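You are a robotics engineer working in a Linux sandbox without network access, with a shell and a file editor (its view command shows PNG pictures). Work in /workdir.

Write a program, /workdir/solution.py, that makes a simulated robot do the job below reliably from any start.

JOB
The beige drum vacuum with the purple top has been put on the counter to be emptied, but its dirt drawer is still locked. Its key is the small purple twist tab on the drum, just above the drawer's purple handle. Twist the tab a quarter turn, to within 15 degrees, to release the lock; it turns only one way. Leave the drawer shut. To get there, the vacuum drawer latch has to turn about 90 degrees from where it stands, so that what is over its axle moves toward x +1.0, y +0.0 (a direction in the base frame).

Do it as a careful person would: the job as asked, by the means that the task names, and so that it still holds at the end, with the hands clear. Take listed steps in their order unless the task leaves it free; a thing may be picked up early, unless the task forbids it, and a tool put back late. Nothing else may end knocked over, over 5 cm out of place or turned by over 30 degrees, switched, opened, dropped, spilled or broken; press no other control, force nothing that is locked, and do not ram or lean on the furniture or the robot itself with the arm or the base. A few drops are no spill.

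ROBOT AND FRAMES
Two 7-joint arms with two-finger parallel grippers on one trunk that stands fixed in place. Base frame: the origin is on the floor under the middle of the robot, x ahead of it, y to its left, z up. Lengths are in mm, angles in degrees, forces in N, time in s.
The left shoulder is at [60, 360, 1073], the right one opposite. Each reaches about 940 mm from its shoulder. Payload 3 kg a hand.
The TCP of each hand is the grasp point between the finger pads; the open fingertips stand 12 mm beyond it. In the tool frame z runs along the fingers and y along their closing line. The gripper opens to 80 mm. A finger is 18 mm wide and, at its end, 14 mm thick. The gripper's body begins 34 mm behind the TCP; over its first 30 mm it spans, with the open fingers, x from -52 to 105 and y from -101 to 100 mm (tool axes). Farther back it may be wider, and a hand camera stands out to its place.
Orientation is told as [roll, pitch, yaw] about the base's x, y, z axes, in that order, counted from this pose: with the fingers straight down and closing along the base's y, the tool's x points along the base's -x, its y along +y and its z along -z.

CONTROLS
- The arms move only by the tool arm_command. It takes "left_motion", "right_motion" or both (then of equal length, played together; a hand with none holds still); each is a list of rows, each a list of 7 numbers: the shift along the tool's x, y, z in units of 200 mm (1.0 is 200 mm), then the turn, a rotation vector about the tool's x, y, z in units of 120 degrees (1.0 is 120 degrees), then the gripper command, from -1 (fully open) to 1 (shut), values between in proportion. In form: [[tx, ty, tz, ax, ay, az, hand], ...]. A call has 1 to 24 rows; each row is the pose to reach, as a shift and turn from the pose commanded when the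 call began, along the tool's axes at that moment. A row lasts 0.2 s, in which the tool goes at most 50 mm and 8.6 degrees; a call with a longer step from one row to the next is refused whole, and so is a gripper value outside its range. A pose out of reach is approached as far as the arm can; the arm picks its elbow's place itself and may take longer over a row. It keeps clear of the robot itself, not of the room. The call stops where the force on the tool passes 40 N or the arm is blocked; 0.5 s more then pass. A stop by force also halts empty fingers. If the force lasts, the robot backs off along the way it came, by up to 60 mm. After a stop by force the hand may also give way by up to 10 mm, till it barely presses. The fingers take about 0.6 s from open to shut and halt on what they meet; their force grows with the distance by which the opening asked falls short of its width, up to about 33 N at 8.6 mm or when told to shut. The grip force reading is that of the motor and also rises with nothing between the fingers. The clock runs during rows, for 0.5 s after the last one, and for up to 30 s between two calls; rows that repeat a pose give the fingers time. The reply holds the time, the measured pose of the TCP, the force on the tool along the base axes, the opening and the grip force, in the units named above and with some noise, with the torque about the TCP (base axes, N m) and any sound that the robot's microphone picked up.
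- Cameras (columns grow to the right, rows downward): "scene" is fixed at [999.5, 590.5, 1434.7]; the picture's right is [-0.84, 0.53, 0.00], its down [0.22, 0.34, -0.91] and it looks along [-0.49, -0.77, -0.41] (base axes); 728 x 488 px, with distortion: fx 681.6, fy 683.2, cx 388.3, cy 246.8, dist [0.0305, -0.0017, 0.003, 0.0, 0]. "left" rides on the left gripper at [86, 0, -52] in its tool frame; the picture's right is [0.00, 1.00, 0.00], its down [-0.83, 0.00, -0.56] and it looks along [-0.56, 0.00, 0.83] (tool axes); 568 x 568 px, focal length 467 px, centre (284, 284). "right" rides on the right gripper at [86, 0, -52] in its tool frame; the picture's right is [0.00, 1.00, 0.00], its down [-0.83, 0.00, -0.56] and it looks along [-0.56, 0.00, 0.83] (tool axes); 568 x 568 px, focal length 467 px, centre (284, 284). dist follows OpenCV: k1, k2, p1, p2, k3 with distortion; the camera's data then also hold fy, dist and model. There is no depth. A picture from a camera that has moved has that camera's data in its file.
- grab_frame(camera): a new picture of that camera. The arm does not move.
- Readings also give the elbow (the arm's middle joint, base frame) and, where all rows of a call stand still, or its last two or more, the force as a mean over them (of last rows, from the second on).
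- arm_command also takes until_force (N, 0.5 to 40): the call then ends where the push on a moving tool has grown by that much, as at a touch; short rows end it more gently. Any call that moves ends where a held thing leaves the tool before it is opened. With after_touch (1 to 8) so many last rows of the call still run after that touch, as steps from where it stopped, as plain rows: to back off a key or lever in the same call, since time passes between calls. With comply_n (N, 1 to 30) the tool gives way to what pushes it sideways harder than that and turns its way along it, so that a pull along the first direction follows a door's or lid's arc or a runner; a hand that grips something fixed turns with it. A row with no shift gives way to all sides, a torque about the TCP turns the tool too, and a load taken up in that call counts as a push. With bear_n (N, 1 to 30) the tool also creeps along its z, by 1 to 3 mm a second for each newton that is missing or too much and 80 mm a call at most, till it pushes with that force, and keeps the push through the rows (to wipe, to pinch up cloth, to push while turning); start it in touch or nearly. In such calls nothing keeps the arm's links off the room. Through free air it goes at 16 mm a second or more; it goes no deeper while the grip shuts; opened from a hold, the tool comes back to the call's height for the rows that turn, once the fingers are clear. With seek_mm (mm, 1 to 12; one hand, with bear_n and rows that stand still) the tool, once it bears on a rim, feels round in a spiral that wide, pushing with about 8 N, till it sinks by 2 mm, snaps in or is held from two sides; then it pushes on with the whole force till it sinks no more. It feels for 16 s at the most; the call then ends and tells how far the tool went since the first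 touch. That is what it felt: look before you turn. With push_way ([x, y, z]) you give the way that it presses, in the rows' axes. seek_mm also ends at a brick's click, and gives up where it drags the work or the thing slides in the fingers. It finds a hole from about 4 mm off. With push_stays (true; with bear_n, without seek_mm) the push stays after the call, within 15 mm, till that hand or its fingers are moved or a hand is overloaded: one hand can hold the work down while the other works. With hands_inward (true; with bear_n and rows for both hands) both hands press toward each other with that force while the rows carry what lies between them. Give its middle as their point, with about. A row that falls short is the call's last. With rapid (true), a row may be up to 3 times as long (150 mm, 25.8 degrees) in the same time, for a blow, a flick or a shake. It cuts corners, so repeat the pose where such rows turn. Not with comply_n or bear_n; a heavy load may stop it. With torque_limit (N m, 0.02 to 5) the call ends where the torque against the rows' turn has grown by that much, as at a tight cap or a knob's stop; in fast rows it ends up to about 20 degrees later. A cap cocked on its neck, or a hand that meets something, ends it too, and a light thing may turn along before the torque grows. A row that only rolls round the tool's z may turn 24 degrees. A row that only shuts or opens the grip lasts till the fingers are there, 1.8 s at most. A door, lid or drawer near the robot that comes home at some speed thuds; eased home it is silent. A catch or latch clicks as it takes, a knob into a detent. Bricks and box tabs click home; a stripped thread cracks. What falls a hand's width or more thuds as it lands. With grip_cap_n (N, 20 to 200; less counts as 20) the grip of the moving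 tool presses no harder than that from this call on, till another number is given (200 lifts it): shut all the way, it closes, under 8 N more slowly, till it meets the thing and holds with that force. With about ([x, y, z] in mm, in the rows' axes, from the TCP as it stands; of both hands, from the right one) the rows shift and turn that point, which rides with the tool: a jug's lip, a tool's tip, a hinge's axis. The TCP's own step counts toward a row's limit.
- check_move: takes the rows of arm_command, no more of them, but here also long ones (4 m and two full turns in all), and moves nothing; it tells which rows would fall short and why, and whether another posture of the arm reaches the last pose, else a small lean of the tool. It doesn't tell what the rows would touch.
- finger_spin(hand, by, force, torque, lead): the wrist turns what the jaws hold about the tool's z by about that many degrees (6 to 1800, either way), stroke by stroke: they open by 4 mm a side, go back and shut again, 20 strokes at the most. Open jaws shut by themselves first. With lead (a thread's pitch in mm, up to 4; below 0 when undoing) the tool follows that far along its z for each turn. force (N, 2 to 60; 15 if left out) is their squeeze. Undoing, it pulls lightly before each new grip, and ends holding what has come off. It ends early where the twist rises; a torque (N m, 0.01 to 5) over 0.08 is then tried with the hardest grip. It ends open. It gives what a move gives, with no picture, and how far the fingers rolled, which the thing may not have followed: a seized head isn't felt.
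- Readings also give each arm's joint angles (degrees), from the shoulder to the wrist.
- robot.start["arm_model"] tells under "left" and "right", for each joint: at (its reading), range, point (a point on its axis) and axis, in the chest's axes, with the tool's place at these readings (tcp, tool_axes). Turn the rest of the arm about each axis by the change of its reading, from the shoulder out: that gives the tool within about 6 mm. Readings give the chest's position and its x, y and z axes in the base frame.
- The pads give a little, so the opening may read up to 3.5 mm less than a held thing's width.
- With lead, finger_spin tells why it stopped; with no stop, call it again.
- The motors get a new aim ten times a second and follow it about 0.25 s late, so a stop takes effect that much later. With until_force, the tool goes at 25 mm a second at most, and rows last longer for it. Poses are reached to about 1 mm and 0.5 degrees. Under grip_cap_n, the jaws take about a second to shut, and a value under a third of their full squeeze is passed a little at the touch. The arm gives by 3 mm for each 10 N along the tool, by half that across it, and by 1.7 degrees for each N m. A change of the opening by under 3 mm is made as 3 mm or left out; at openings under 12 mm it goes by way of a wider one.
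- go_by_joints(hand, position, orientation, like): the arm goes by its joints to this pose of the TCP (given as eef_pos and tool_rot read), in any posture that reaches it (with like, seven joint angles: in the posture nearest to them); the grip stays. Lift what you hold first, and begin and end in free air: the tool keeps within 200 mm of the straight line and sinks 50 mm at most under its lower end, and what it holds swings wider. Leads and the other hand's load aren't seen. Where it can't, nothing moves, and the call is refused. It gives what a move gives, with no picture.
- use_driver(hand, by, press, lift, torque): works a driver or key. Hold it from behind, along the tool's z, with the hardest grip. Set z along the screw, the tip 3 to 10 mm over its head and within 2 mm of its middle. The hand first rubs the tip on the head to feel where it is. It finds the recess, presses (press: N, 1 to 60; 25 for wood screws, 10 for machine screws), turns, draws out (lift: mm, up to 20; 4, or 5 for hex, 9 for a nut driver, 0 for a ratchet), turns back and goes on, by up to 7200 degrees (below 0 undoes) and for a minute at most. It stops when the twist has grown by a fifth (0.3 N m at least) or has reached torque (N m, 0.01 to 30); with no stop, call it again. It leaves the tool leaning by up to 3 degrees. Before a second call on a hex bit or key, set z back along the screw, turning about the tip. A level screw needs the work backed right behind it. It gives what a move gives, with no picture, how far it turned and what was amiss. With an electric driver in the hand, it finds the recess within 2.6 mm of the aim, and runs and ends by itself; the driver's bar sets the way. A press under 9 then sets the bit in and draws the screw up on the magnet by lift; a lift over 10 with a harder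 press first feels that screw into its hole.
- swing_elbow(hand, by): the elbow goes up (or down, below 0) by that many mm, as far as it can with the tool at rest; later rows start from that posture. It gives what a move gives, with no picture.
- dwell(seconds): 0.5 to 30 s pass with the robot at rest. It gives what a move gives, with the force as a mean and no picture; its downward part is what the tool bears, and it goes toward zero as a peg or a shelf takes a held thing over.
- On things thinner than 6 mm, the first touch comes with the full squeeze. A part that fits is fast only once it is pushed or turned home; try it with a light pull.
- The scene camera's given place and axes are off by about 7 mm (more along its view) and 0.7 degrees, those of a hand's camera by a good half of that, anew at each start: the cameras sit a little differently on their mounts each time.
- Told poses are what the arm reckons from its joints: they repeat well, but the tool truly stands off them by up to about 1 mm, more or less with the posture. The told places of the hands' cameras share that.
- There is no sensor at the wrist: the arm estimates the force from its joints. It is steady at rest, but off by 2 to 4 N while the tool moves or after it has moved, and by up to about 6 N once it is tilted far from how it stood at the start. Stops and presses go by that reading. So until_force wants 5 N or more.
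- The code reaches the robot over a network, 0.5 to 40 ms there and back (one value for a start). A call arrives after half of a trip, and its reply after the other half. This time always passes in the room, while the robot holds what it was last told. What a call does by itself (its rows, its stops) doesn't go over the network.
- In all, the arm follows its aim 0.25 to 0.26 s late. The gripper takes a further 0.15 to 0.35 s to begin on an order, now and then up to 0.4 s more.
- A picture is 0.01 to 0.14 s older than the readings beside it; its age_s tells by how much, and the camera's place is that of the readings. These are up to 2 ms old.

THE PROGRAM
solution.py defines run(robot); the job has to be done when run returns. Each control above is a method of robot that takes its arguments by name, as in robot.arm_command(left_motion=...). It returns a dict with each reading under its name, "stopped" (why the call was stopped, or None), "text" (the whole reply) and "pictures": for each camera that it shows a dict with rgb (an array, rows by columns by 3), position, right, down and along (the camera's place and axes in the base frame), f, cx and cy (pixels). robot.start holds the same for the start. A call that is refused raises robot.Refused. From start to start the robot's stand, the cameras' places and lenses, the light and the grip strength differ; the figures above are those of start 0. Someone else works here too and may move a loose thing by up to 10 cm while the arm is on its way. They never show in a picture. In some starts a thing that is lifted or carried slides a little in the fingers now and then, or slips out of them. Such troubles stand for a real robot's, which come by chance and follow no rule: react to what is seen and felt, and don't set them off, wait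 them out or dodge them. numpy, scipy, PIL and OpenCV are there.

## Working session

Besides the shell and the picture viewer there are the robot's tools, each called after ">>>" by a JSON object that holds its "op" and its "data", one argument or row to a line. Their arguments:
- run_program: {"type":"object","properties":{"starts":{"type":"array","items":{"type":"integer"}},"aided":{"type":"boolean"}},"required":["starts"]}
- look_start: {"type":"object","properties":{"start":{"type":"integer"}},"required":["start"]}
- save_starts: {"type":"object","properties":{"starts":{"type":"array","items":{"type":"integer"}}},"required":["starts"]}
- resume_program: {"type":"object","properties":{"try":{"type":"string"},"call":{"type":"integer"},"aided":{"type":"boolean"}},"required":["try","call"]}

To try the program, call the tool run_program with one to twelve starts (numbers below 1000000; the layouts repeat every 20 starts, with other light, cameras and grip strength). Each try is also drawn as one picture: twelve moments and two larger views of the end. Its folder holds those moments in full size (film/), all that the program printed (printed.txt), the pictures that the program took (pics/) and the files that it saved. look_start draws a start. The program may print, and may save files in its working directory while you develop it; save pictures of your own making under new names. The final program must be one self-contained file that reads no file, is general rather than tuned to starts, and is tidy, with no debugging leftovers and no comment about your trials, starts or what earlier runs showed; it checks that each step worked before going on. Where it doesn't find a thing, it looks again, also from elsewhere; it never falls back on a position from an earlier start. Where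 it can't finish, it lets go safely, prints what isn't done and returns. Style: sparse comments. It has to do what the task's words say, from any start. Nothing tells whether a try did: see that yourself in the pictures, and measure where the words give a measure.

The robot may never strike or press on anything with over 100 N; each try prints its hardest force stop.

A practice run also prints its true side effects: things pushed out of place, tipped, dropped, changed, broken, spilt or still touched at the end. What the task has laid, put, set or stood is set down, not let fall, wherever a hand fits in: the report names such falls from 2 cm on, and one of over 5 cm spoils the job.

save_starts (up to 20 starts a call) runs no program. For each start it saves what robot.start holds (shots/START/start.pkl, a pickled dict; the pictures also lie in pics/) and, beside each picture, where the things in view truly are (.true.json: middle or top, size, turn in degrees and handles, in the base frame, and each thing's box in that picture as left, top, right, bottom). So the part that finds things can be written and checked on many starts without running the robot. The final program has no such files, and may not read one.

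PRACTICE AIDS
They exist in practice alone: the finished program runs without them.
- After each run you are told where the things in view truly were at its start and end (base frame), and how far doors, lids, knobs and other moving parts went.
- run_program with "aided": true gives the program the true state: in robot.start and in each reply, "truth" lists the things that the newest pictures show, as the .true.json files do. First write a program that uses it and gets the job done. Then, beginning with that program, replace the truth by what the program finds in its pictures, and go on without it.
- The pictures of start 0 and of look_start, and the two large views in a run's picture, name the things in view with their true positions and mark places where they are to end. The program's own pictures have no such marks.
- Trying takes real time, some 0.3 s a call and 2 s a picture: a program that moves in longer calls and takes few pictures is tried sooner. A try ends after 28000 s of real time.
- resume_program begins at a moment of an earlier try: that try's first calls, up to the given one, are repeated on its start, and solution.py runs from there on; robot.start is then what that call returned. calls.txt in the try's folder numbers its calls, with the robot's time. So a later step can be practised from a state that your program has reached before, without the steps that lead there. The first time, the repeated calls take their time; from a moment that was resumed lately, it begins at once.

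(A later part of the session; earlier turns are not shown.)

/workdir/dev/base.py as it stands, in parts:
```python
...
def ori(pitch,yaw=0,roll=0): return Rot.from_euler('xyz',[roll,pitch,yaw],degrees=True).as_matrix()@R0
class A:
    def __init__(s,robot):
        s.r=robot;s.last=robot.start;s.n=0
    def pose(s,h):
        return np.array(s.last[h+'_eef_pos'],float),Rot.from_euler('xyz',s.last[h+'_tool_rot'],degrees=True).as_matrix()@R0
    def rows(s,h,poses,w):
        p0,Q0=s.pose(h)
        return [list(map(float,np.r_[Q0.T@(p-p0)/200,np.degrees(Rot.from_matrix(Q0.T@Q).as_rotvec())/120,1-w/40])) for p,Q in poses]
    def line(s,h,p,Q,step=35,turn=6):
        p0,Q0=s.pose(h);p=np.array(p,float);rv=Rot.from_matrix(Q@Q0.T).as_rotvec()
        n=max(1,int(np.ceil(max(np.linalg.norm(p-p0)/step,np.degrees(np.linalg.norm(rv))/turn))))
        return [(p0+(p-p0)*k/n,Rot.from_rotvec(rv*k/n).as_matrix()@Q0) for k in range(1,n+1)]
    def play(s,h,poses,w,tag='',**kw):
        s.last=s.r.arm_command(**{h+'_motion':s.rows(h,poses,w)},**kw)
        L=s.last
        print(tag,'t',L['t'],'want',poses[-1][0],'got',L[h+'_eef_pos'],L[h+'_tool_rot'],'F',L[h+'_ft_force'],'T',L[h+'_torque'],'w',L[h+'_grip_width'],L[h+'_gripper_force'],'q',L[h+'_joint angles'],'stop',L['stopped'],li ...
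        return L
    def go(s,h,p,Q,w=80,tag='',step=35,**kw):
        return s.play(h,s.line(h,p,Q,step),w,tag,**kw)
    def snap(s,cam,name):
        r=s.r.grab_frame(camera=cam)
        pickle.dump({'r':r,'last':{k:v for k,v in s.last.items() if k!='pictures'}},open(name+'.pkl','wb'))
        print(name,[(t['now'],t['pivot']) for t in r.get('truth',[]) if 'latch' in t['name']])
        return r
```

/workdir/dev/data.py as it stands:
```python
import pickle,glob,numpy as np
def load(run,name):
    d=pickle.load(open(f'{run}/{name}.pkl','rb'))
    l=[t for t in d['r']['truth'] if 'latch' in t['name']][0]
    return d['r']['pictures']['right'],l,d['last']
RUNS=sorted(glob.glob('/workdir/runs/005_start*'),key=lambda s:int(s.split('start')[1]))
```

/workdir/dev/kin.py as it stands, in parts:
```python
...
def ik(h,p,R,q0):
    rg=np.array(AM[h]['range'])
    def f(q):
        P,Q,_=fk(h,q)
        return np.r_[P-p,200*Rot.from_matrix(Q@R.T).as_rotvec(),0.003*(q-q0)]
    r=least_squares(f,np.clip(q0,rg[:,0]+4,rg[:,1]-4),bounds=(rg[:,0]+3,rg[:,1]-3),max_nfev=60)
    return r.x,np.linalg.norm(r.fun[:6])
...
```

View /workdir/pics/v.png

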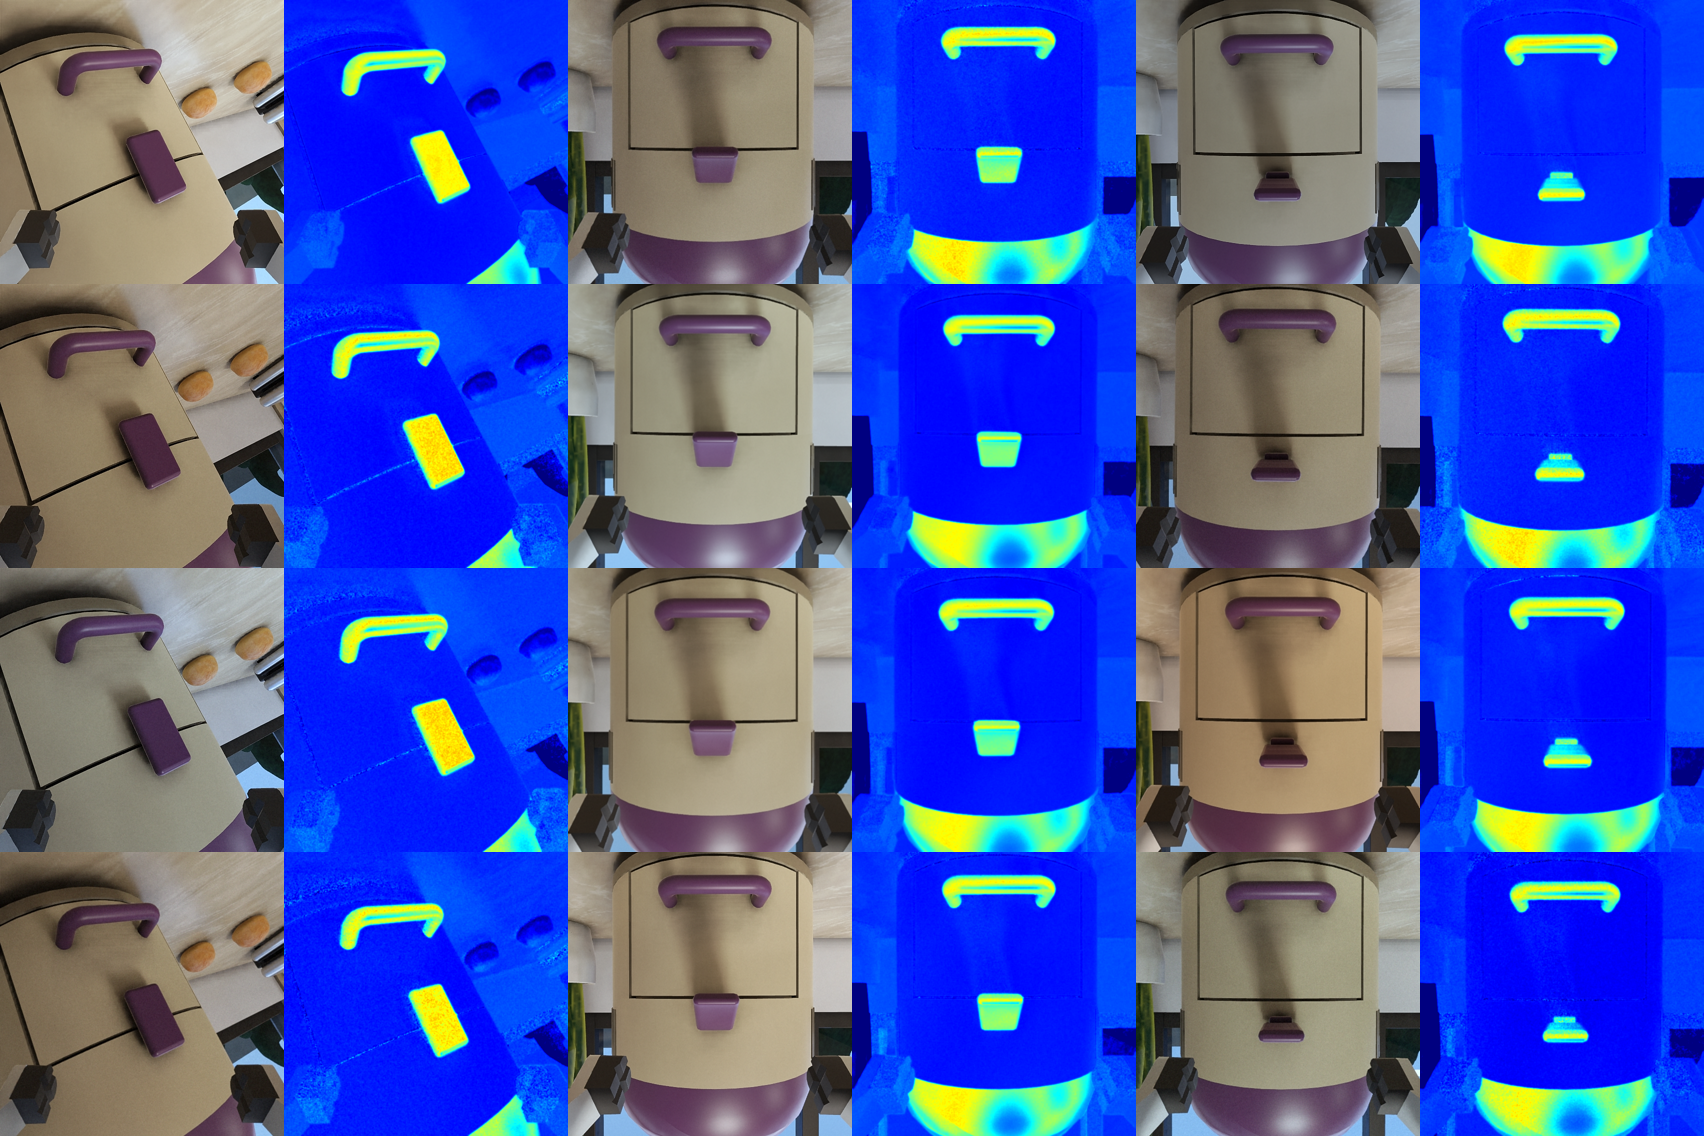

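```bash
cd /workdir/dev; cat > fit0.py <<'E'
from data import *
import cv2,sys
from scipy.spatial.transform import Rotation as Rot
from scipy.optimize import least_squares
np.set_printoptions(precision=2,suppress=True,linewidth=160)
ANG=np.radians(np.arange(0,360,7.5));DIRS=np.c_[np.cos(ANG),np.sin(ANG)]
def blobs(rgb,thr=0.16):
    f=np.log(cv2.GaussianBlur(rgb.astype(np.float32),(0,0),0.8)+8)
    s=(f[...,0]+f[...,2])/2-f[...,1]; s-=np.median(s)
    s=cv2.resize(s,None,fx=3,fy=3,interpolation=cv2.INTER_LINEAR)
    m=cv2.morphologyEx((s>thr).astype(np.uint8),cv2.MORPH_OPEN,np.ones((5,5),np.uint8))
    m=cv2.morphologyEx(m,cv2.MORPH_CLOSE,np.ones((13,13),np.uint8))
    out=[]
    for c in cv2.findContours(m,cv2.RETR_EXTERNAL,cv2.CHAIN_APPROX_NONE)[0]:
        if cv2.contourArea(c)>9*150:
            p=(c[:,0]+0.5)/3
            out.append((p@DIRS.T).max(0))
    return out
NAMES='r hw top bot front back bw btop bbot bdepth hr hu hz hy hb leg'.split()
D0=dict(r=3,hw=16,top=4,bot=52,front=8,back=0,bw=11,btop=3,bbot=4,bdepth=6,hr=6.5,hu=19,hz=111,hy=42,hb=12,leg=12)
def shapes(d,ang):
    r=d['r']
    t=[(x,y,z,r) for x in(-d['front']+r,d['back']-r) for y in(-d['hw']+r,d['hw']-r) for z in(d['top']-r,-d['bot']+r)]
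    t+=[(x,y,z,0) for x in(0,d['bdepth']) for y in(-d['bw'],d['bw']) for z in(d['btop'],-d['bbot'])]
    t=np.array(t,float);t[:,:3]=Rot.from_euler('y',ang,degrees=True).apply(t[:,:3])
    h=[]
    for s in(-1,1):
        for a in np.radians([0,22.5,45,67.5,90]):
            h.append((-d['hu']+d['hb']*(1-np.cos(a)),s*(d['hy']-d['hb']+d['hb']*np.sin(a)),-d['hz'],d['hr']))
        for a in np.radians(np.arange(0,360,30)):
            h.append((d['leg']+0.32*d['hr']*np.cos(a),s*(d['hy']+d['hr']*np.cos(a)),-d['hz']+d['hr']*np.sin(a),0))
    return t,np.array(h)
def support(S,P,yaw,pic,mount):
    X=Rot.from_euler('z',yaw,degrees=True).apply(S[:,:3])+P
    C=np.array([pic['right'],pic['down'],pic['along']])
    c=Rot.from_rotvec(np.radians(mount[3:6])).apply((X-pic['position'])@C.T)+mount[:3]
    uv=c[:,:2]/c[:,2:]
    k=uv@DIRS.T
    return (pic['f']*(k+(S[:,3]/c[:,2])[:,None]*np.sqrt(1+k*k))).max(0)+DIRS@[pic['cx'],pic['cy']]+mount[6]
def views(r,names):
    V=[]
    for n in names:
        p,l,_=load(r,n);B=blobs(p['rgb']);P=np.array(l['pivot'])
        o=[]
        for S in shapes(D0,l['now']):
            s=support(S,P,0,p,np.zeros(7));b=min(B,key=lambda b:np.abs(b-s).mean())
            o.append(b)
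        V.append((p,P,l['now'],o,n))
    return V
if __name__=='__main__':
    A=[views(r,['v0','v1','v2','v3','v4','c30','c60','c90','e1']) for r in RUNS]
    pickle.dump(A,open('A.pkl','wb'))
    d=dict(D0);M=[np.zeros(7) for _ in A]
    def res(V,d,m): return np.concatenate([support(S,P,0,p,m)-b for p,P,a,o,n in V for S,b in zip(shapes(d,a),o)])
    for it in range(6):
        for i,V in enumerate(A):
            M[i]=least_squares(lambda m:np.r_[res(V,d,m),m/[3,3,3,.4,.4,.4,.3]],M[i],loss='soft_l1',f_scale=0.7).x
        def f(x):
            dd=dict(zip(NAMES,x[:-7]));return np.r_[np.concatenate([res(V,dd,m+x[-7:]) for V,m in zip(A,M)]),x[-7:]*3]
        x=least_squares(f,np.r_[[d[n] for n in NAMES],np.zeros(7)],loss='soft_l1',f_scale=0.7,max_nfev=8).x
        d=dict(zip(NAMES,x[:-7]));M=[m+x[-7:] for m in M]
    print({k:round(float(v),2) for k,v in d.items()})
    for V,m in zip(A,M):
        e=res(V,d,m).reshape(-1,2,len(DIRS));print(m,np.sqrt((e**2).mean(2))[:,0].round(1),np.sqrt((e**2).mean(2))[:,1].round(1))
    pickle.dump((d,M),open('dM.pkl','wb'))
E
time python fit0.py
```

```text
{'r': 3.73, 'hw': 15.47, 'top': 3.43, 'bot': 50.41, 'front': 5.48, 'back': 2.43, 'bw': 8.19, 'btop': 2.93, 'bbot': 3.92, 'bdepth': 7.49, 'hr': 6.63, 'hu': 19.27, 'hz': 109.92, 'hy': 39.4, 'hb': 11.36, 'leg': 11.23}
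[ 0.84 -0.42  2.05 -0.06  0.21 -0.12 -0.17] [0.3 0.6 0.3 0.9 0.4 0.3 0.6 0.7 0.9] [0.3 0.5 0.4 0.4 0.6 0.3 0.4 0.4 0.5]
[ 2.59  0.95 -0.9   0.05  0.3   0.23 -0.25] [2.7 0.9 1.4 4.1 0.8 2.2 1.8 1.8 1.5] [2.1 1.6 1.3 4.4 0.5 2.1 1.7 1.6 2.4]
[-2.63  4.49  0.65 -0.21  0.67 -0.15 -0.44] [6.3 1.7 1.2 2.6 2.9 0.6 1.2 0.6 1.5] [5.4 1.9 1.6 1.3 4.  0.5 1.  1.  1. ]
[-6.46  0.58 -4.21 -0.19  0.71 -0.57 -0.19] [1.2 1.8 0.7 2.  1.2 1.8 2.7 1.5 0.6] [0.9 1.6 0.8 2.2 1.1 1.7 2.4 1.4 0.9]
[ 0.94 -0.52  1.68 -0.06  0.64 -0.03 -0.48] [0.3 0.3 0.5 0.9 0.9 1.2 0.5 0.7 1. ] [0.5 0.5 0.5 1.  0.8 1.2 0.7 0.5 0.5]
[-4.71 -1.03 -8.4  -0.79  0.95  0.16 -0.62] [2.9 5.3 1.5 2.9 1.6 2.1 1.  1.6 1.6] [2.2 4.  2.2 3.6 1.2 2.1 1.3 1.  1.2]
[ 2.85 -0.62 -7.85 -0.53  0.11 -0.28 -0.3 ] [0.6 0.5 1.9 2.  0.6 0.9 0.9 0.8 2.8] [0.6 0.6 1.8 2.2 0.8 1.  1.  0.4 1.8]
[ 1.42  1.44 -4.64 -0.77 -0.16  0.09 -0.8 ] [4.3 3.5 1.2 3.7 0.8 2.5 0.7 0.7 2.1] [3.6 3.5 1.3 3.7 1.  2.2 0.5 0.6 2.3]
[ 1.75  1.25 -2.83 -0.15  0.22  0.24 -0.39] [1.7 2.4 0.7 0.6 0.7 1.7 0.3 0.8 1.4] [1.5 2.8 0.8 0.8 0.9 1.5 0.4 0.3 1.8]
[ 1.56 -0.52  0.7  -0.29 -0.16 -0.15 -0.36] [0.5 1.5 0.7 1.5 0.9 0.4 0.6 1.5 1.7] [0.3 1.2 1.  1.2 0.8 0.3 0.4 1.  0.7]
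[ 3.28 -5.24 -1.15 -0.46  0.12  0.15 -0.43] [0.7 1.9 0.6 0.6 0.8 0.7 0.7 1.2 1.4] [0.7 2.4 0.7 0.4 0.5 0.6 0.5 0.7 0.5]
[ 0.99 -3.14  3.26 -0.53  0.87  0.23 -0.39] [2.3 2.3 1.5 4.6 0.8 2.5 1.3 1.8 3.4] [1.3 1.9 1.6 4.1 1.1 3.3 0.6 1.4 2.3]
real	0m20.578s
user	0m22.150s
sys	0m0.524s
```

```bash
cd /workdir; python - <<'E'
s=open('dev/base.py').read()
s=s.replace("        print(tag,","        log(tag,").replace("        print(name,","        log(name,")
s=s.replace("class A:","def log(*a):\n    print(*a,file=open('log.txt','a'))\nclass A:")
s=s.replace("        r=s.r.grab_frame(camera=cam)","        s.last=s.r.dwell(seconds=1.0)\n        r=s.r.grab_frame(camera=cam)")
open('dev/base.py','w').write(s)
E
cat dev/base.py > solution.py; cat >> solution.py <<'E'
CAM=np.array([86,0,-52.]);AL=np.array([-.56,0,.828])
def view(T,pitch,yaw,roll,d):
    Q=ori(pitch,yaw)@Rot.from_rotvec(AL*np.radians(roll)).as_matrix()
    return T-Q@(CAM+AL*d),Q
def run(robot):
    a=A(robot)
    p,Q=a.pose('left')
    a.go('left',[500,420,1230],Q)
    h='right'
    a.go(h,[560,-40,1150],ori(-45));tr=a.snap(h,'far')['truth']
    P=np.array([t for t in tr if 'latch' in t['name']][0]['pivot'])
    T=P+[0,0,-50]
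    for k,v in enumerate([(-45,0,0,220),(-42,35,25,185),(-45,35,-20,185),(-25,0,0,185),(-42,-25,-30,185),(-60,0,0,175)]):
        a.go(h,*view(T,*v));a.snap(h,f'v{k}')
    Q=ori(-60)
    for s in (0,30,60):
        Rs=Rot.from_euler('y',s,degrees=True)
        G=P+Rs.apply([-11 if s==0 else -3,0,-38])
        a.go(h,G+[-30,0,0],Q,w=60)
        a.go(h,G,Q,w=60,step=5,tag='in')
        if s==0:a.snap(h,f'in{s}')
        a.play(h,[(G,Q)]*4,0,grip_cap_n=20,tag='shut')
        def arc(th): 
            R=Rot.from_euler('y',th,degrees=True)
            return P+R.apply(G-P),R.as_matrix()@Q
        a.play(h,[arc(t) for t in list(range(2,31,2))+[30]],0,tag='turn')
        p,Q1=a.pose(h)
        a.play(h,[(p,Q1)]*3,60,tag='open')
        a.go(h,p+[-40,0,0],Q1,w=60)
        a.go(h,*view(P+[0,0,-45],-62,0,0,195));a.snap(h,f'c{s+30}')
    a.go(h,*view(P+[0,0,-40],-55,25,0,215));a.snap(h,'e1')
E
```

```text
(no output)
```

>>> {"op": "run_program", "data": {
  "starts": [22,23,25,27,29,31,38,30],
  "aided": true
}}

```text
start 22: the program ran to its end; ended at 74 s after 54 calls; force stops 0; side effects: none; picture: runs/006_start22/film.png
truly, at the start (base frame, mm): vacuum drawer latch middle [817.0, 0.0, 1047.0], turned to -0.0 degrees (shut 0.0, open 100.0); vacuum switch middle [918.0, -55.0, 1218.0], turned to -0.0 degrees (shut 0.0, open 36.0); vacuum dirt drawer middle [897.0, 0.0, 974.0], slid to 0.0 (shut 0.0, open 200.0); drum vacuum middle [960.0, 0.0, 1078.0], turned -90.0 degrees
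truly, at the end (base frame, mm): vacuum drawer latch middle [795.0, 0.0, 1072.0], turned to 89.5 degrees (shut 0.0, open 100.0); vacuum dirt drawer middle [897.0, 0.0, 974.0], slid to 0.0 (shut 0.0, open 200.0); vacuum switch middle [918.0, -55.0, 1218.0], turned to -0.0 degrees (shut 0.0, open 36.0); drum vacuum middle [960.0, 0.0, 1078.0], turned -90.0 degrees; vacuum hose inlet middle [990.0, -62.0, 1215.0], turned to 0.0 degrees (shut -90.0, open 90.0)
truly, parts that move: vacuum drawer latch turns from 0 (shut) to 100 (open) degrees: -0 at the start, -0 to 89.5 on the way, 89.5 at the end; vacuum switch turns from 0 (shut) to 36 (open) degrees: -0 at the start, -0 to -0 on the way, -0 at the end; vacuum dirt drawer slides from 0 (shut) to 200 (open) mm: 0 at the start, 0 to 0 on the way, 0 at the end; vacuum hose inlet turns from -90 (shut) to 90 (open) degrees: -0 at the start, -0 to -0 on the way, 0 at the end

start 23: the program ran to its end; ended at 78 s after 54 calls; force stops 0; side effects: none; picture: runs/006_start23/film.png
truly, at the start (base frame, mm): vacuum drawer latch middle [867.0, 0.0, 1047.0], turned to -0.0 degrees (shut 0.0, open 100.0); vacuum switch middle [968.0, -55.0, 1218.0], turned to -0.0 degrees (shut 0.0, open 36.0)
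truly, at the end (base frame, mm): vacuum drawer latch middle [845.0, 0.0, 1073.0], turned to 91.2 degrees (shut 0.0, open 100.0); vacuum dirt drawer middle [947.0, 0.0, 974.0], slid to 0.0 (shut 0.0, open 200.0); vacuum switch middle [967.0, -55.0, 1218.0], turned to -0.0 degrees (shut 0.0, open 36.0); drum vacuum middle [1010.0, 0.0, 1078.0], turned -90.0 degrees
truly, parts that move: vacuum drawer latch turns from 0 (shut) to 100 (open) degrees: -0 at the start, -0 to 91.2 on the way, 91.2 at the end; vacuum switch turns from 0 (shut) to 36 (open) degrees: -0 at the start, -0 to -0 on the way, -0 at the end; vacuum dirt drawer slides from 0 (shut) to 200 (open) mm: 0 at the start, 0 to 0 on the way, 0 at the end

start 25: the program ran to its end; ended at 76 s after 54 calls; force stops 0; side effects: none; picture: runs/006_start25/film.png
truly, at the start (base frame, mm): vacuum drawer latch middle [817.0, 0.0, 1047.0], turned to -0.0 degrees (shut 0.0, open 100.0)
truly, at the end (base frame, mm): vacuum drawer latch middle [795.0, 0.0, 1072.0], turned to 88.4 degrees (shut 0.0, open 100.0); vacuum dirt drawer middle [897.0, 0.0, 974.0], slid to 0.0 (shut 0.0, open 200.0); vacuum switch middle [918.0, -55.0, 1218.0], turned to -0.0 degrees (shut 0.0, open 36.0); drum vacuum middle [960.0, 0.0, 1078.0], turned -90.0 degrees
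truly, parts that move: vacuum drawer latch turns from 0 (shut) to 100 (open) degrees: -0 at the start, -0 to 88.4 on the way, 88.4 at the end; vacuum switch turns from 0 (shut) to 36 (open) degrees: -0 at the start, -0 to -0 on the way, -0 at the end; vacuum dirt drawer slides from 0 (shut) to 200 (open) mm: 0 at the start, 0 to 0 on the way, 0 at the end

start 27: the program ran to its end; ended at 74 s after 54 calls; force stops 0; side effects: none; picture: runs/006_start27/film.png
truly, at the start (base frame, mm): vacuum drawer latch middle [818.0, -50.0, 1047.0], turned to -0.0 degrees (shut 0.0, open 100.0)
truly, at the end (base frame, mm): vacuum drawer latch middle [795.0, -50.0, 1073.0], turned to 90.2 degrees (shut 0.0, open 100.0); vacuum dirt drawer middle [897.0, -50.0, 974.0], slid to 0.0 (shut 0.0, open 200.0); vacuum switch middle [918.0, -105.0, 1218.0], turned to -0.0 degrees (shut 0.0, open 36.0); drum vacuum middle [960.0, -50.0, 1078.0], turned -90.0 degrees
truly, parts that move: vacuum drawer latch turns from 0 (shut) to 100 (open) degrees: -0 at the start, -0 to 90.3 on the way, 90.2 at the end; vacuum switch turns from 0 (shut) to 36 (open) degrees: -0 at the start, -0 to -0 on the way, -0 at the end; vacuum dirt drawer slides from 0 (shut) to 200 (open) mm: 0 at the start, 0 to 0 on the way, 0 at the end

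start 29: the program ran to its end; ended at 77 s after 54 calls; force stops 0; side effects: none; picture: runs/006_start29/film.png
truly, at the start (base frame, mm): vacuum drawer latch middle [867.0, 0.0, 1047.0], turned to -0.0 degrees (shut 0.0, open 100.0); vacuum switch middle [968.0, -55.0, 1218.0], turned to -0.0 degrees (shut 0.0, open 36.0)
truly, at the end (base frame, mm): vacuum drawer latch middle [845.0, 0.0, 1073.0], turned to 90.4 degrees (shut 0.0, open 100.0); vacuum dirt drawer middle [947.0, 0.0, 974.0], slid to 0.0 (shut 0.0, open 200.0); vacuum switch middle [967.0, -55.0, 1218.0], turned to -0.0 degrees (shut 0.0, open 36.0); drum vacuum middle [1010.0, 0.0, 1078.0], turned -90.0 degrees
truly, parts that move: vacuum drawer latch turns from 0 (shut) to 100 (open) degrees: -0 at the start, -0 to 90.4 on the way, 90.4 at the end; vacuum switch turns from 0 (shut) to 36 (open) degrees: -0 at the start, -0 to -0 on the way, -0 at the end; vacuum dirt drawer slides from 0 (shut) to 200 (open) mm: 0 at the start, 0 to 0 on the way, 0 at the end

start 31: the program ran to its end; ended at 74 s after 54 calls; force stops 0; side effects: none; picture: runs/006_start31/film.png
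truly, at the start (base frame, mm): vacuum drawer latch middle [817.0, 0.0, 1047.0], turned to -0.0 degrees (shut 0.0, open 100.0); vacuum switch middle [918.0, -55.0, 1218.0], turned to -0.0 degrees (shut 0.0, open 36.0)
truly, at the end (base frame, mm): vacuum drawer latch middle [795.0, 0.0, 1072.0], turned to 89.8 degrees (shut 0.0, open 100.0); vacuum dirt drawer middle [897.0, 0.0, 974.0], slid to 0.0 (shut 0.0, open 200.0); vacuum switch middle [917.0, -55.0, 1218.0], turned to -0.0 degrees (shut 0.0, open 36.0); drum vacuum middle [960.0, 0.0, 1078.0], turned -90.0 degrees
truly, parts that move: vacuum drawer latch turns from 0 (shut) to 100 (open) degrees: -0 at the start, -0 to 89.8 on the way, 89.8 at the end; vacuum switch turns from 0 (shut) to 36 (open) degrees: -0 at the start, -0 to -0 on the way, -0 at the end; vacuum dirt drawer slides from 0 (shut) to 200 (open) mm: 0 at the start, 0 to 0 on the way, 0 at the end

start 38: the program ran to its end; ended at 82 s after 54 calls; force stops 0; side effects: none; picture: runs/006_start38/film.png
truly, at the start (base frame, mm): vacuum drawer latch middle [817.0, 0.0, 1047.0], turned to -0.0 degrees (shut 0.0, open 100.0); vacuum switch middle [918.0, -55.0, 1218.0], turned to -0.0 degrees (shut 0.0, open 36.0)
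truly, at the end (base frame, mm): vacuum drawer latch middle [795.0, 0.0, 1073.0], turned to 90.4 degrees (shut 0.0, open 100.0); vacuum dirt drawer middle [897.0, 0.0, 974.0], slid to 0.0 (shut 0.0, open 200.0); drum vacuum middle [960.0, 0.0, 1078.0], turned -90.0 degrees
truly, parts that move: vacuum drawer latch turns from 0 (shut) to 100 (open) degrees: -0 at the start, -0 to 90.4 on the way, 90.4 at the end; vacuum switch turns from 0 (shut) to 36 (open) degrees: -0 at the start, -0 to -0 on the way, -0 at the end; vacuum dirt drawer slides from 0 (shut) to 200 (open) mm: 0 at the start, 0 to 0 on the way, 0 at the end; vacuum hose inlet turns from -90 (shut) to 90 (open) degrees: -0 at the start, -0 to -0 on the way, -0 at the end

start 30: the program ran to its end; ended at 77 s after 54 calls; force stops 0; side effects: none; picture: runs/006_start30/film.png
truly, at the start (base frame, mm): vacuum drawer latch middle [817.0, -50.0, 1047.0], turned to -0.0 degrees (shut 0.0, open 100.0); vacuum switch middle [918.0, -105.0, 1218.0], turned to -0.0 degrees (shut 0.0, open 36.0); vacuum hose inlet middle [990.0, -112.0, 1215.0], turned to -0.0 degrees (shut -90.0, open 90.0); vacuum dirt drawer middle [897.0, -50.0, 974.0], slid to 0.0 (shut 0.0, open 200.0); drum vacuum middle [960.0, -50.0, 1078.0], turned -90.0 degrees
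truly, at the end (base frame, mm): vacuum drawer latch middle [795.0, -50.0, 1070.0], turned to 84.2 degrees (shut 0.0, open 100.0); vacuum dirt drawer middle [897.0, -50.0, 974.0], slid to 0.0 (shut 0.0, open 200.0); vacuum switch middle [918.0, -105.0, 1218.0], turned to -0.0 degrees (shut 0.0, open 36.0); drum vacuum middle [960.0, -50.0, 1078.0], turned -90.0 degrees; vacuum hose inlet middle [990.0, -112.0, 1215.0], turned to 0.0 degrees (shut -90.0, open 90.0)
truly, parts that move: vacuum drawer latch turns from 0 (shut) to 100 (open) degrees: -0 at the start, -0 to 84.3 on the way, 84.2 at the end; vacuum switch turns from 0 (shut) to 36 (open) degrees: -0 at the start, -0 to -0 on the way, -0 at the end; vacuum hose inlet turns from -90 (shut) to 90 (open) degrees: -0 at the start, -0 to -0 on the way, 0 at the end; vacuum dirt drawer slides from 0 (shut) to 200 (open) mm: 0 at the start, 0 to 0 on the way, 0 at the end
```

```bash
cd /workdir/dev; sed -i 's/005_start/006_start/' data.py; sed -i "s/'v4','c30'/'v4','v5','c30'/" fit0.py; python fit0.py; cut -c1-210 ../runs/006_start30/log.txt | grep -E "^(in|shut|turn|open|c[0-9])"
```

```text
{'r': 3.82, 'hw': 15.45, 'top': 3.59, 'bot': 50.29, 'front': 5.04, 'back': 2.25, 'bw': 8.16, 'btop': 3.44, 'bbot': 6.25, 'bdepth': 7.12, 'hr': 6.7, 'hu': 18.54, 'hz': 109.52, 'hy': 39.23, 'hb': 11.12, 'leg': 11.88}
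[ 0.79  4.12  1.2   0.16 -0.07 -0.18 -0.66] [0.4 1.7 1.1 1.4 1.3 0.5 0.8 0.5 2.  0.9] [0.4 1.5 1.2 1.3 1.1 0.6 0.6 0.6 0.9 0.6]
[ 3.27 -0.32  5.98  0.19 -0.33 -0.05 -0.46] [0.3 0.9 1.6 1.  0.9 0.4 0.9 0.7 1.1 0.8] [0.3 0.8 1.5 0.7 0.9 0.4 0.9 0.8 0.5 0.8]
[-0.84 -2.14 -0.62  0.34 -0.12  0.1  -0.63] [0.4 0.6 1.2 0.8 1.2 0.8 0.3 0.9 1.1 0.9] [0.4 0.5 1.1 0.5 1.2 0.9 0.6 0.6 0.5 0.9]
[ 2.12  2.2   2.57  0.01 -0.29  0.21 -0.54] [0.4 0.8 0.9 0.3 1.1 1.  0.6 0.7 1.1 0.8] [0.6 1.  1.2 0.5 0.8 1.  0.7 0.5 0.6 0.8]
[ 2.08 -0.12  8.7   0.12 -0.27  0.17 -0.56] [0.5 1.1 0.8 0.8 0.6 0.5 0.6 0.4 0.9 0.8] [0.4 0.9 0.7 0.6 0.5 0.5 0.6 0.5 0.5 0.6]
[-0.17 -4.04 -4.08  0.05  0.36  0.22 -0.64] [0.6 1.4 1.  0.8 1.6 0.5 0.7 0.6 1.1 1. ] [0.6 1.  1.6 0.8 1.  0.5 0.4 0.5 0.5 0.8]
[-1.22  1.59 -1.85  0.23 -0.23 -0.17 -0.28] [0.5 0.9 0.4 0.3 1.4 0.4 0.7 0.4 1.4 1.4] [0.4 0.9 0.5 0.4 1.  0.4 0.6 0.4 0.6 1. ]
[-4.99  3.41  3.09  0.16  0.7  -0.12 -0.46] [0.6 0.9 1.5 1.6 1.7 0.7 0.6 0.5 1.3 0.9] [0.6 0.8 1.7 1.1 1.3 0.6 0.5 0.6 0.9 0.9]
in t 31.9 want [ 808.  -50. 1033.] got [808.0, -50.2, 1032.7] [-0.4, -59.9, 0.5] F [-0.8, -0.3, -1.5] T [0.28, -0.24, 0.37] w 60.1 0.1 q [11.8, 35.8, 12.6, 86.8, -95.5, 22.8, 100.4] stop None [] [-0.0]
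in0 [(-0.0, [819.0, -50.0, 1071.0])]
shut t 34.8 want [ 808.  -50. 1033.] got [807.8, -49.8, 1032.7] [0.2, -60.3, -0.4] F [-0.2, -0.7, -2.6] T [0.33, -0.22, 0.46] w 43.9 0.0 q [12.1, 35.7, 12.4, 86.9, -96.1, 23.2, 101.7] stop None [] [-0.0]
turn t 38.5 want [ 790.5  -50.  1043.6] got [790.3, -49.9, 1043.5] [0.1, -29.8, 0.3] F [1.2, 0.5, -2.1] T [0.18, -0.24, 0.14] w 32.0 16.8 q [-0.2, 38.2, 32.8, 81.8, -45.8, 43.9, 49.7] stop None [] [26.8]
open t 40.0 want [ 790.3  -49.9 1043.5] got [790.3, -49.8, 1043.5] [0.0, -29.8, 0.1] F [0.7, -0.2, -2.1] T [0.16, -0.25, 0.06] w 60.1 0.0 q [-0.1, 38.2, 32.7, 81.7, -45.9, 44.1, 49.9] stop None [] [26.7]
c30 [(26.7, [819.0, -50.0, 1071.0])]
in t 47.7 want [ 797.4  -50.  1039.6] got [797.1, -49.4, 1039.5] [-0.2, -59.7, -0.1] F [-0.6, 0.3, -1.2] T [0.16, -0.2, 0.35] w 60.1 0.0 q [9.9, 33.7, 15.4, 89.5, -95.9, 24.3, 100.8] stop None [] [26.7]
shut t 49.6 want [ 797.4  -50.  1039.6] got [797.2, -50.6, 1039.8] [0.1, -60.1, 0.1] F [-0.5, 1.1, -1.4] T [0.12, -0.41, 0.24] w 36.0 0.0 q [9.9, 33.6, 15.1, 89.5, -97.2, 23.8, 101.9] stop None [] [26.7]
turn t 53.3 want [ 784.6  -50.  1054.6] got [784.7, -49.9, 1054.7] [0.2, -29.8, 0.2] F [2.2, -2.3, -1.2] T [0.1, -0.05, -0.01] w 32.0 17.4 q [-1.5, 36.8, 34.5, 82.8, -46.0, 44.7, 50.0] stop None [] [56.4]
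open t 54.8 want [ 784.7  -49.9 1054.7] got [784.5, -49.4, 1054.7] [0.2, -29.8, 0.2] F [2.0, -1.0, -1.8] T [0.2, -0.07, 0.1] w 60.1 0.0 q [-1.5, 36.8, 34.5, 82.8, -46.0, 44.7, 50.0] stop None [] [56.4]
c60 [(56.4, [819.0, -50.0, 1071.0])]
in t 62.5 want [ 784.6  -50.  1054.6] got [784.5, -50.2, 1054.4] [-0.4, -59.8, 0.4] F [-0.3, 0.1, -3.0] T [0.2, -0.27, 0.3] w 60.1 0.0 q [6.9, 30.9, 19.4, 92.5, -96.6, 25.6, 100.3] stop None [] [56.4]
shut t 63.8 want [ 784.6  -50.  1054.6] got [784.2, -49.7, 1054.2] [0.8, -60.1, -0.6] F [-0.7, -0.4, -3.3] T [0.22, -0.48, 0.38] w 40.3 0.1 q [6.9, 30.9, 19.3, 92.5, -97.4, 25.2, 101.6] stop None [] [56.4]
turn t 67.5 want [ 781.  -50. 1074.] got [781.4, -49.9, 1073.5] [0.0, -29.8, 0.2] F [3.6, 2.4, -2.7] T [0.04, -0.33, -0.06] w 32.0 17.3 q [-3.0, 35.8, 36.9, 82.4, -46.0, 46.9, 49.5] stop None [] [84.3]
open t 70.1 want [ 781.4  -49.9 1073.5] got [781.4, -49.9, 1073.4] [0.0, -29.9, 0.2] F [-0.4, -0.2, -3.2] T [0.11, -0.31, 0.05] w 60.1 0.1 q [-2.9, 35.8, 36.9, 82.5, -46.1, 46.8, 49.7] stop None [] [84.2]
c90 [(84.2, [819.0, -50.0, 1071.0])]
```

```bash
cd /workdir/dev; cat > fit1.py <<'E'
from fit0 import *
A=pickle.load(open('A.pkl','rb'));d,M=pickle.load(open('dM.pkl','rb'))
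def solve(V,w):
    def f(x):
        m=np.r_[x[5:11],x[11]-0.5]
        return np.r_[np.concatenate([support(S,x[:3],x[3],p,m)-b for p,P,a,o,n in V for S,b in zip(shapes(d,x[4]),o)]),w*x[5:]/[3,3,4,.3,.3,.3,.3]]
    return least_squares(f,np.r_[V[0][1]+5,np.zeros(9)],loss='linear').x
for names in (['v0','v1','v2','v3','v4','v5'],['v1','v3','v4','v5'],['v1','v4','v5'],['v2','v3','v4','v5'],['v1','v3','v5'],['v1','v2','v3','v5']):
  for w in (3,8):
    E=[]
    for V in A:
        x=solve([v for v in V if v[4] in names],w);E.append(np.r_[x[:3]-V[0][1],x[3:5]])
    E=np.array(E);print(names,w,'mean',E.mean(0),'sd',E.std(0),'max',np.abs(E).max(0))
E
python fit1.py
```

```text
['v0', 'v1', 'v2', 'v3', 'v4', 'v5'] 3 mean [-0.01  0.21  0.1  -0.04 -0.19] sd [0.89 0.65 0.28 0.17 0.06] max [1.3  1.52 0.49 0.31 0.32]
['v0', 'v1', 'v2', 'v3', 'v4', 'v5'] 8 mean [ 0.01  0.22  0.1  -0.06 -0.15] sd [0.87 0.64 0.23 0.25 0.1 ] max [1.23 1.47 0.39 0.46 0.32]
['v1', 'v3', 'v4', 'v5'] 3 mean [-0.03  0.19  0.05 -0.06 -0.11] sd [0.85 0.8  0.42 0.19 0.08] max [1.29 1.55 0.75 0.35 0.26]
['v1', 'v3', 'v4', 'v5'] 8 mean [ 0.03  0.21  0.1  -0.09 -0.07] sd [0.82 0.85 0.38 0.21 0.14] max [1.2  1.62 0.6  0.43 0.29]
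['v1', 'v4', 'v5'] 3 mean [ 0.04  0.16  0.07 -0.01 -0.12] sd [0.98 0.87 0.55 0.21 0.05] max [1.64 1.72 0.88 0.3  0.23]
['v1', 'v4', 'v5'] 8 mean [ 0.14  0.19  0.15 -0.04 -0.07] sd [0.96 0.93 0.52 0.21 0.12] max [1.86 1.87 1.1  0.38 0.22]
['v2', 'v3', 'v4', 'v5'] 3 mean [-0.03  0.24  0.21 -0.04 -0.12] sd [0.91 0.77 0.38 0.2  0.08] max [1.26 1.6  0.86 0.31 0.29]
['v2', 'v3', 'v4', 'v5'] 8 mean [ 0.01  0.25  0.18 -0.07 -0.07] sd [0.91 0.75 0.36 0.28 0.14] max [1.2  1.59 0.93 0.53 0.3 ]
['v1', 'v3', 'v5'] 3 mean [-0.    0.15  0.12 -0.11 -0.15] sd [0.83 0.85 0.46 0.2  0.08] max [1.16 1.94 0.81 0.39 0.28]
['v1', 'v3', 'v5'] 8 mean [ 0.07  0.22  0.2  -0.1  -0.12] sd [0.89 0.83 0.81 0.23 0.19] max [1.34 1.74 1.65 0.4  0.39]
['v1', 'v2', 'v3', 'v5'] 3 mean [-0.02  0.23  0.15 -0.06 -0.2 ] sd [0.9  0.57 0.23 0.21 0.08] max [1.37 1.33 0.45 0.37 0.33]
['v1', 'v2', 'v3', 'v5'] 8 mean [ 0.01  0.25  0.15 -0.08 -0.17] sd [0.91 0.57 0.24 0.29 0.13] max [1.31 1.29 0.6  0.5  0.35]
```

```bash
cd /workdir; cat dev/base.py > solution.py; cat >> solution.py <<'E'
def run(robot):
    a=A(robot)
    p,Q=a.pose('left')
    a.go('left',[500,420,1230],Q)
    h='right'
    a.go(h,[700,-20,1080],ori(-60));a.last=robot.dwell(seconds=1)
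    for P in ([869,0,1071],[969,0,1071]):
        P=np.array(P,float);G=P+[-10,0,-38];Q=ori(-60)
        poses=[(P+Rot.from_euler('y',t,degrees=True).apply(G-P),ori(-60+t)) for t in (0,10,20,30)]
        r=robot.check_move(right_motion=a.rows(h,poses,60))
        print(r)
    print(a.last['text'][:200])
    r=robot.arm_command(right_motion=[[0,0,0,0,0,0,1]],grip_cap_n=20)
    print([ (k,v) for k,v in r.items() if 'right' in k and 'grip' in k])
    for k in range(4):
        r=robot.dwell(seconds=0.5);print([ (k,v) for k,v in r.items() if 'right' in k and 'grip' in k])
E
cd dev; cat > k3.py <<'E'
from kin import *
rng=np.random.default_rng(0)
h='right'
for piv in [(969,0),(940,-70),(919,0),(940,40),(819,50),(750,-50),(819,-150)]:
    out=[]
    for pitch in [-20,-30,-40,-50,-60,-70,-80]:
        best=99
        for k in range(3):
            q0=np.array([10,45,25,70,-70,35,70.])+(rng.normal(size=7)*[20,10,30,10,30,15,30] if k else 0)
            best=min(best,ik(h,np.array([piv[0]-18,piv[1],1036.]),ori(pitch),q0)[1])
        out.append(f'{pitch}:{best:.0f}')
    print(piv,out)
E
python k3.py
```

```text
(969, 0) ['-20:79', '-30:60', '-40:44', '-50:31', '-60:23', '-70:18', '-80:17']
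(940, -70) ['-20:38', '-30:17', '-40:0', '-50:0', '-60:0', '-70:0', '-80:0']
(919, 0) ['-20:43', '-30:23', '-40:6', '-50:0', '-60:0', '-70:0', '-80:0']
(940, 40) ['-20:71', '-30:53', '-40:37', '-50:23', '-60:14', '-70:9', '-80:7']
(819, 50) ['-20:0', '-30:0', '-40:0', '-50:0', '-60:0', '-70:0', '-80:0']
(750, -50) ['-20:0', '-30:0', '-40:0', '-50:0', '-60:0', '-70:0', '-80:0']
(819, -150) ['-20:0', '-30:0', '-40:0', '-50:0', '-60:0', '-70:0', '-80:0']
```

>>> {"op": "run_program", "data": {
  "starts": [0],
  "aided": true
}}

```text
start 0: the program ran to its end; ended at 13 s after 10 calls; force stops 0; side effects: none; picture: runs/007_start0/film.png
truly, at the start (base frame, mm): vacuum drawer latch middle [867.0, 0.0, 1047.0], turned to -0.0 degrees (shut 0.0, open 100.0); vacuum switch middle [968.0, -55.0, 1218.0], turned to -0.0 degrees (shut 0.0, open 36.0)
truly, at the end (base frame, mm): vacuum drawer latch middle [867.0, 0.0, 1047.0], turned to -0.0 degrees (shut 0.0, open 100.0); vacuum dirt drawer middle [947.0, 0.0, 974.0], slid to 0.0 (shut 0.0, open 200.0); vacuum switch middle [968.0, -55.0, 1218.0], turned to -0.0 degrees (shut 0.0, open 36.0); drum vacuum middle [1010.0, 0.0, 1078.0], turned -90.0 degrees
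truly, parts that move: vacuum drawer latch turns from 0 (shut) to 100 (open) degrees: -0 at the start, -0 to -0 on the way, -0 at the end; vacuum switch turns from 0 (shut) to 36 (open) degrees: -0 at the start, -0 to -0 on the way, -0 at the end; vacuum dirt drawer slides from 0 (shut) to 200 (open) mm: 0 at the start, 0 to 0 on the way, 0 at the end
ry row is in reach': '', 'truth': [{'name': 'vacuum drawer latch', 'centre': [867.0, 0.0, 1047.0], 'handles': [[865.0, 0.0, 1027.0]], 'moves': 'turns', 'axis': [0.0, 1.0, 0.0], 'pivot': [869.0, 0.0, 1071.0], 'now': -0.0, 'shut_open': [0.0, 100.0]}, {'name': 'vacuum dirt drawer', 'centre': [947.0, 0.0, 974.0], 'handles': [[850.0, 0.0, 960.0]], 'moves': 'slides', 'axis': [-1.0, 0.0, 0.0], 'now': 0.0, 'shut_open': [0.0, 200.0]}, {'name': 'vacuum switch', 'centre': [968.0, -55.0, 1218.0], 'handles': [[966.0, -55.0, 1222.0]], 'moves': 'turns', 'axis': [0.0, 1.0, 0.0], 'pivot': [970.0, -55.0, 1210.0], 'now': -0.0, 'shut_open': [0.0, 36.0]}, {'name': 'drum vacuum', 'centre': [1010.0, 0.0, 1078.0], 'size': [270.0, 270.0, 387.0], 'yaw': -90.0, 'tilt': 0, 'foot_top_z': [885.0, 1272.0], 'handles': [[1010.0, 20.0, 1260.0]]}], 'pictures': {}}
{'stopped': None, 'text': 'right hand would fall short: row 1, 2, 3, 4 (row 1: the arm is stretched; short by 35.0 mm and 0.0 degrees; no clear posture reaches the last pose from here)', 'right hand would fall short': 'row 1, 2, 3, 4 (row 1: the arm is stretched; short by 35.0 mm and 0.0 degrees; no clear posture reaches the last pose from here)', 'truth': [{'name': 'vacuum drawer latch', 'centre': [867.0, 0.0, 1047.0], 'handles': [[865.0, 0.0, 1027.0]], 'moves': 'turns', 'axis': [0.0, 1.0, 0.0], 'pivot': [869.0, 0.0, 1071.0], 'now': -0.0, 'shut_open': [0.0, 100.0]}, {'name': 'vacuum dirt drawer',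 'centre': [947.0, 0.0, 974.0], 'handles': [[850.0, 0.0, 960.0]], 'moves': 'slides', 'axis': [-1.0, 0.0, 0.0], 'now': 0.0, 'shut_open': [0.0, 200.0]}, {'name': 'vacuum switch', 'centre': [968.0, -55.0, 1218.0], 'handles': [[966.0, -55.0, 1222.0]], 'moves': 'turns', 'axis': [0.0, 1.0, 0.0], 'pivot': [970.0, -55.0, 1210.0], 'now': -0.0, 'shut_open': [0.0, 36.0]}, {'name': 'drum vacuum', 'centre': [1010.0, 0.0, 1078.0], 'size': [270.0, 270.0, 387.0], 'yaw': -90.0, 'tilt': 0, 'foot_top_z': [885.0, 1272.0], 'handles': [[1010.0, 20.0, 1260.0]]}], 'pictures': {}}
t: 5.8
left_eef_pos: [499.8, 420.0, 1229.6]
left_tool_rot: [0.0, 0.1, 0.0]
left_ft_force: [0.1, -0.3, 1.0]
left_mean force: [0.2, -0.37, 1.09]
left_torque: [0.19, 0.17, -0.15]
left_grip_width: 79.9
le
[('right_grip_width', 0.0), ('right_gripper_force', 0.1)]
[('right_grip_width', 0.0), ('right_gripper_force', 0.0)]
[('right_grip_width', 0.0), ('right_gripper_force', 0.0)]
[('right_grip_width', 0.0), ('right_gripper_force', 0.1)]
[('right_grip_width', 0.0), ('right_gripper_force', 0.0)]
```

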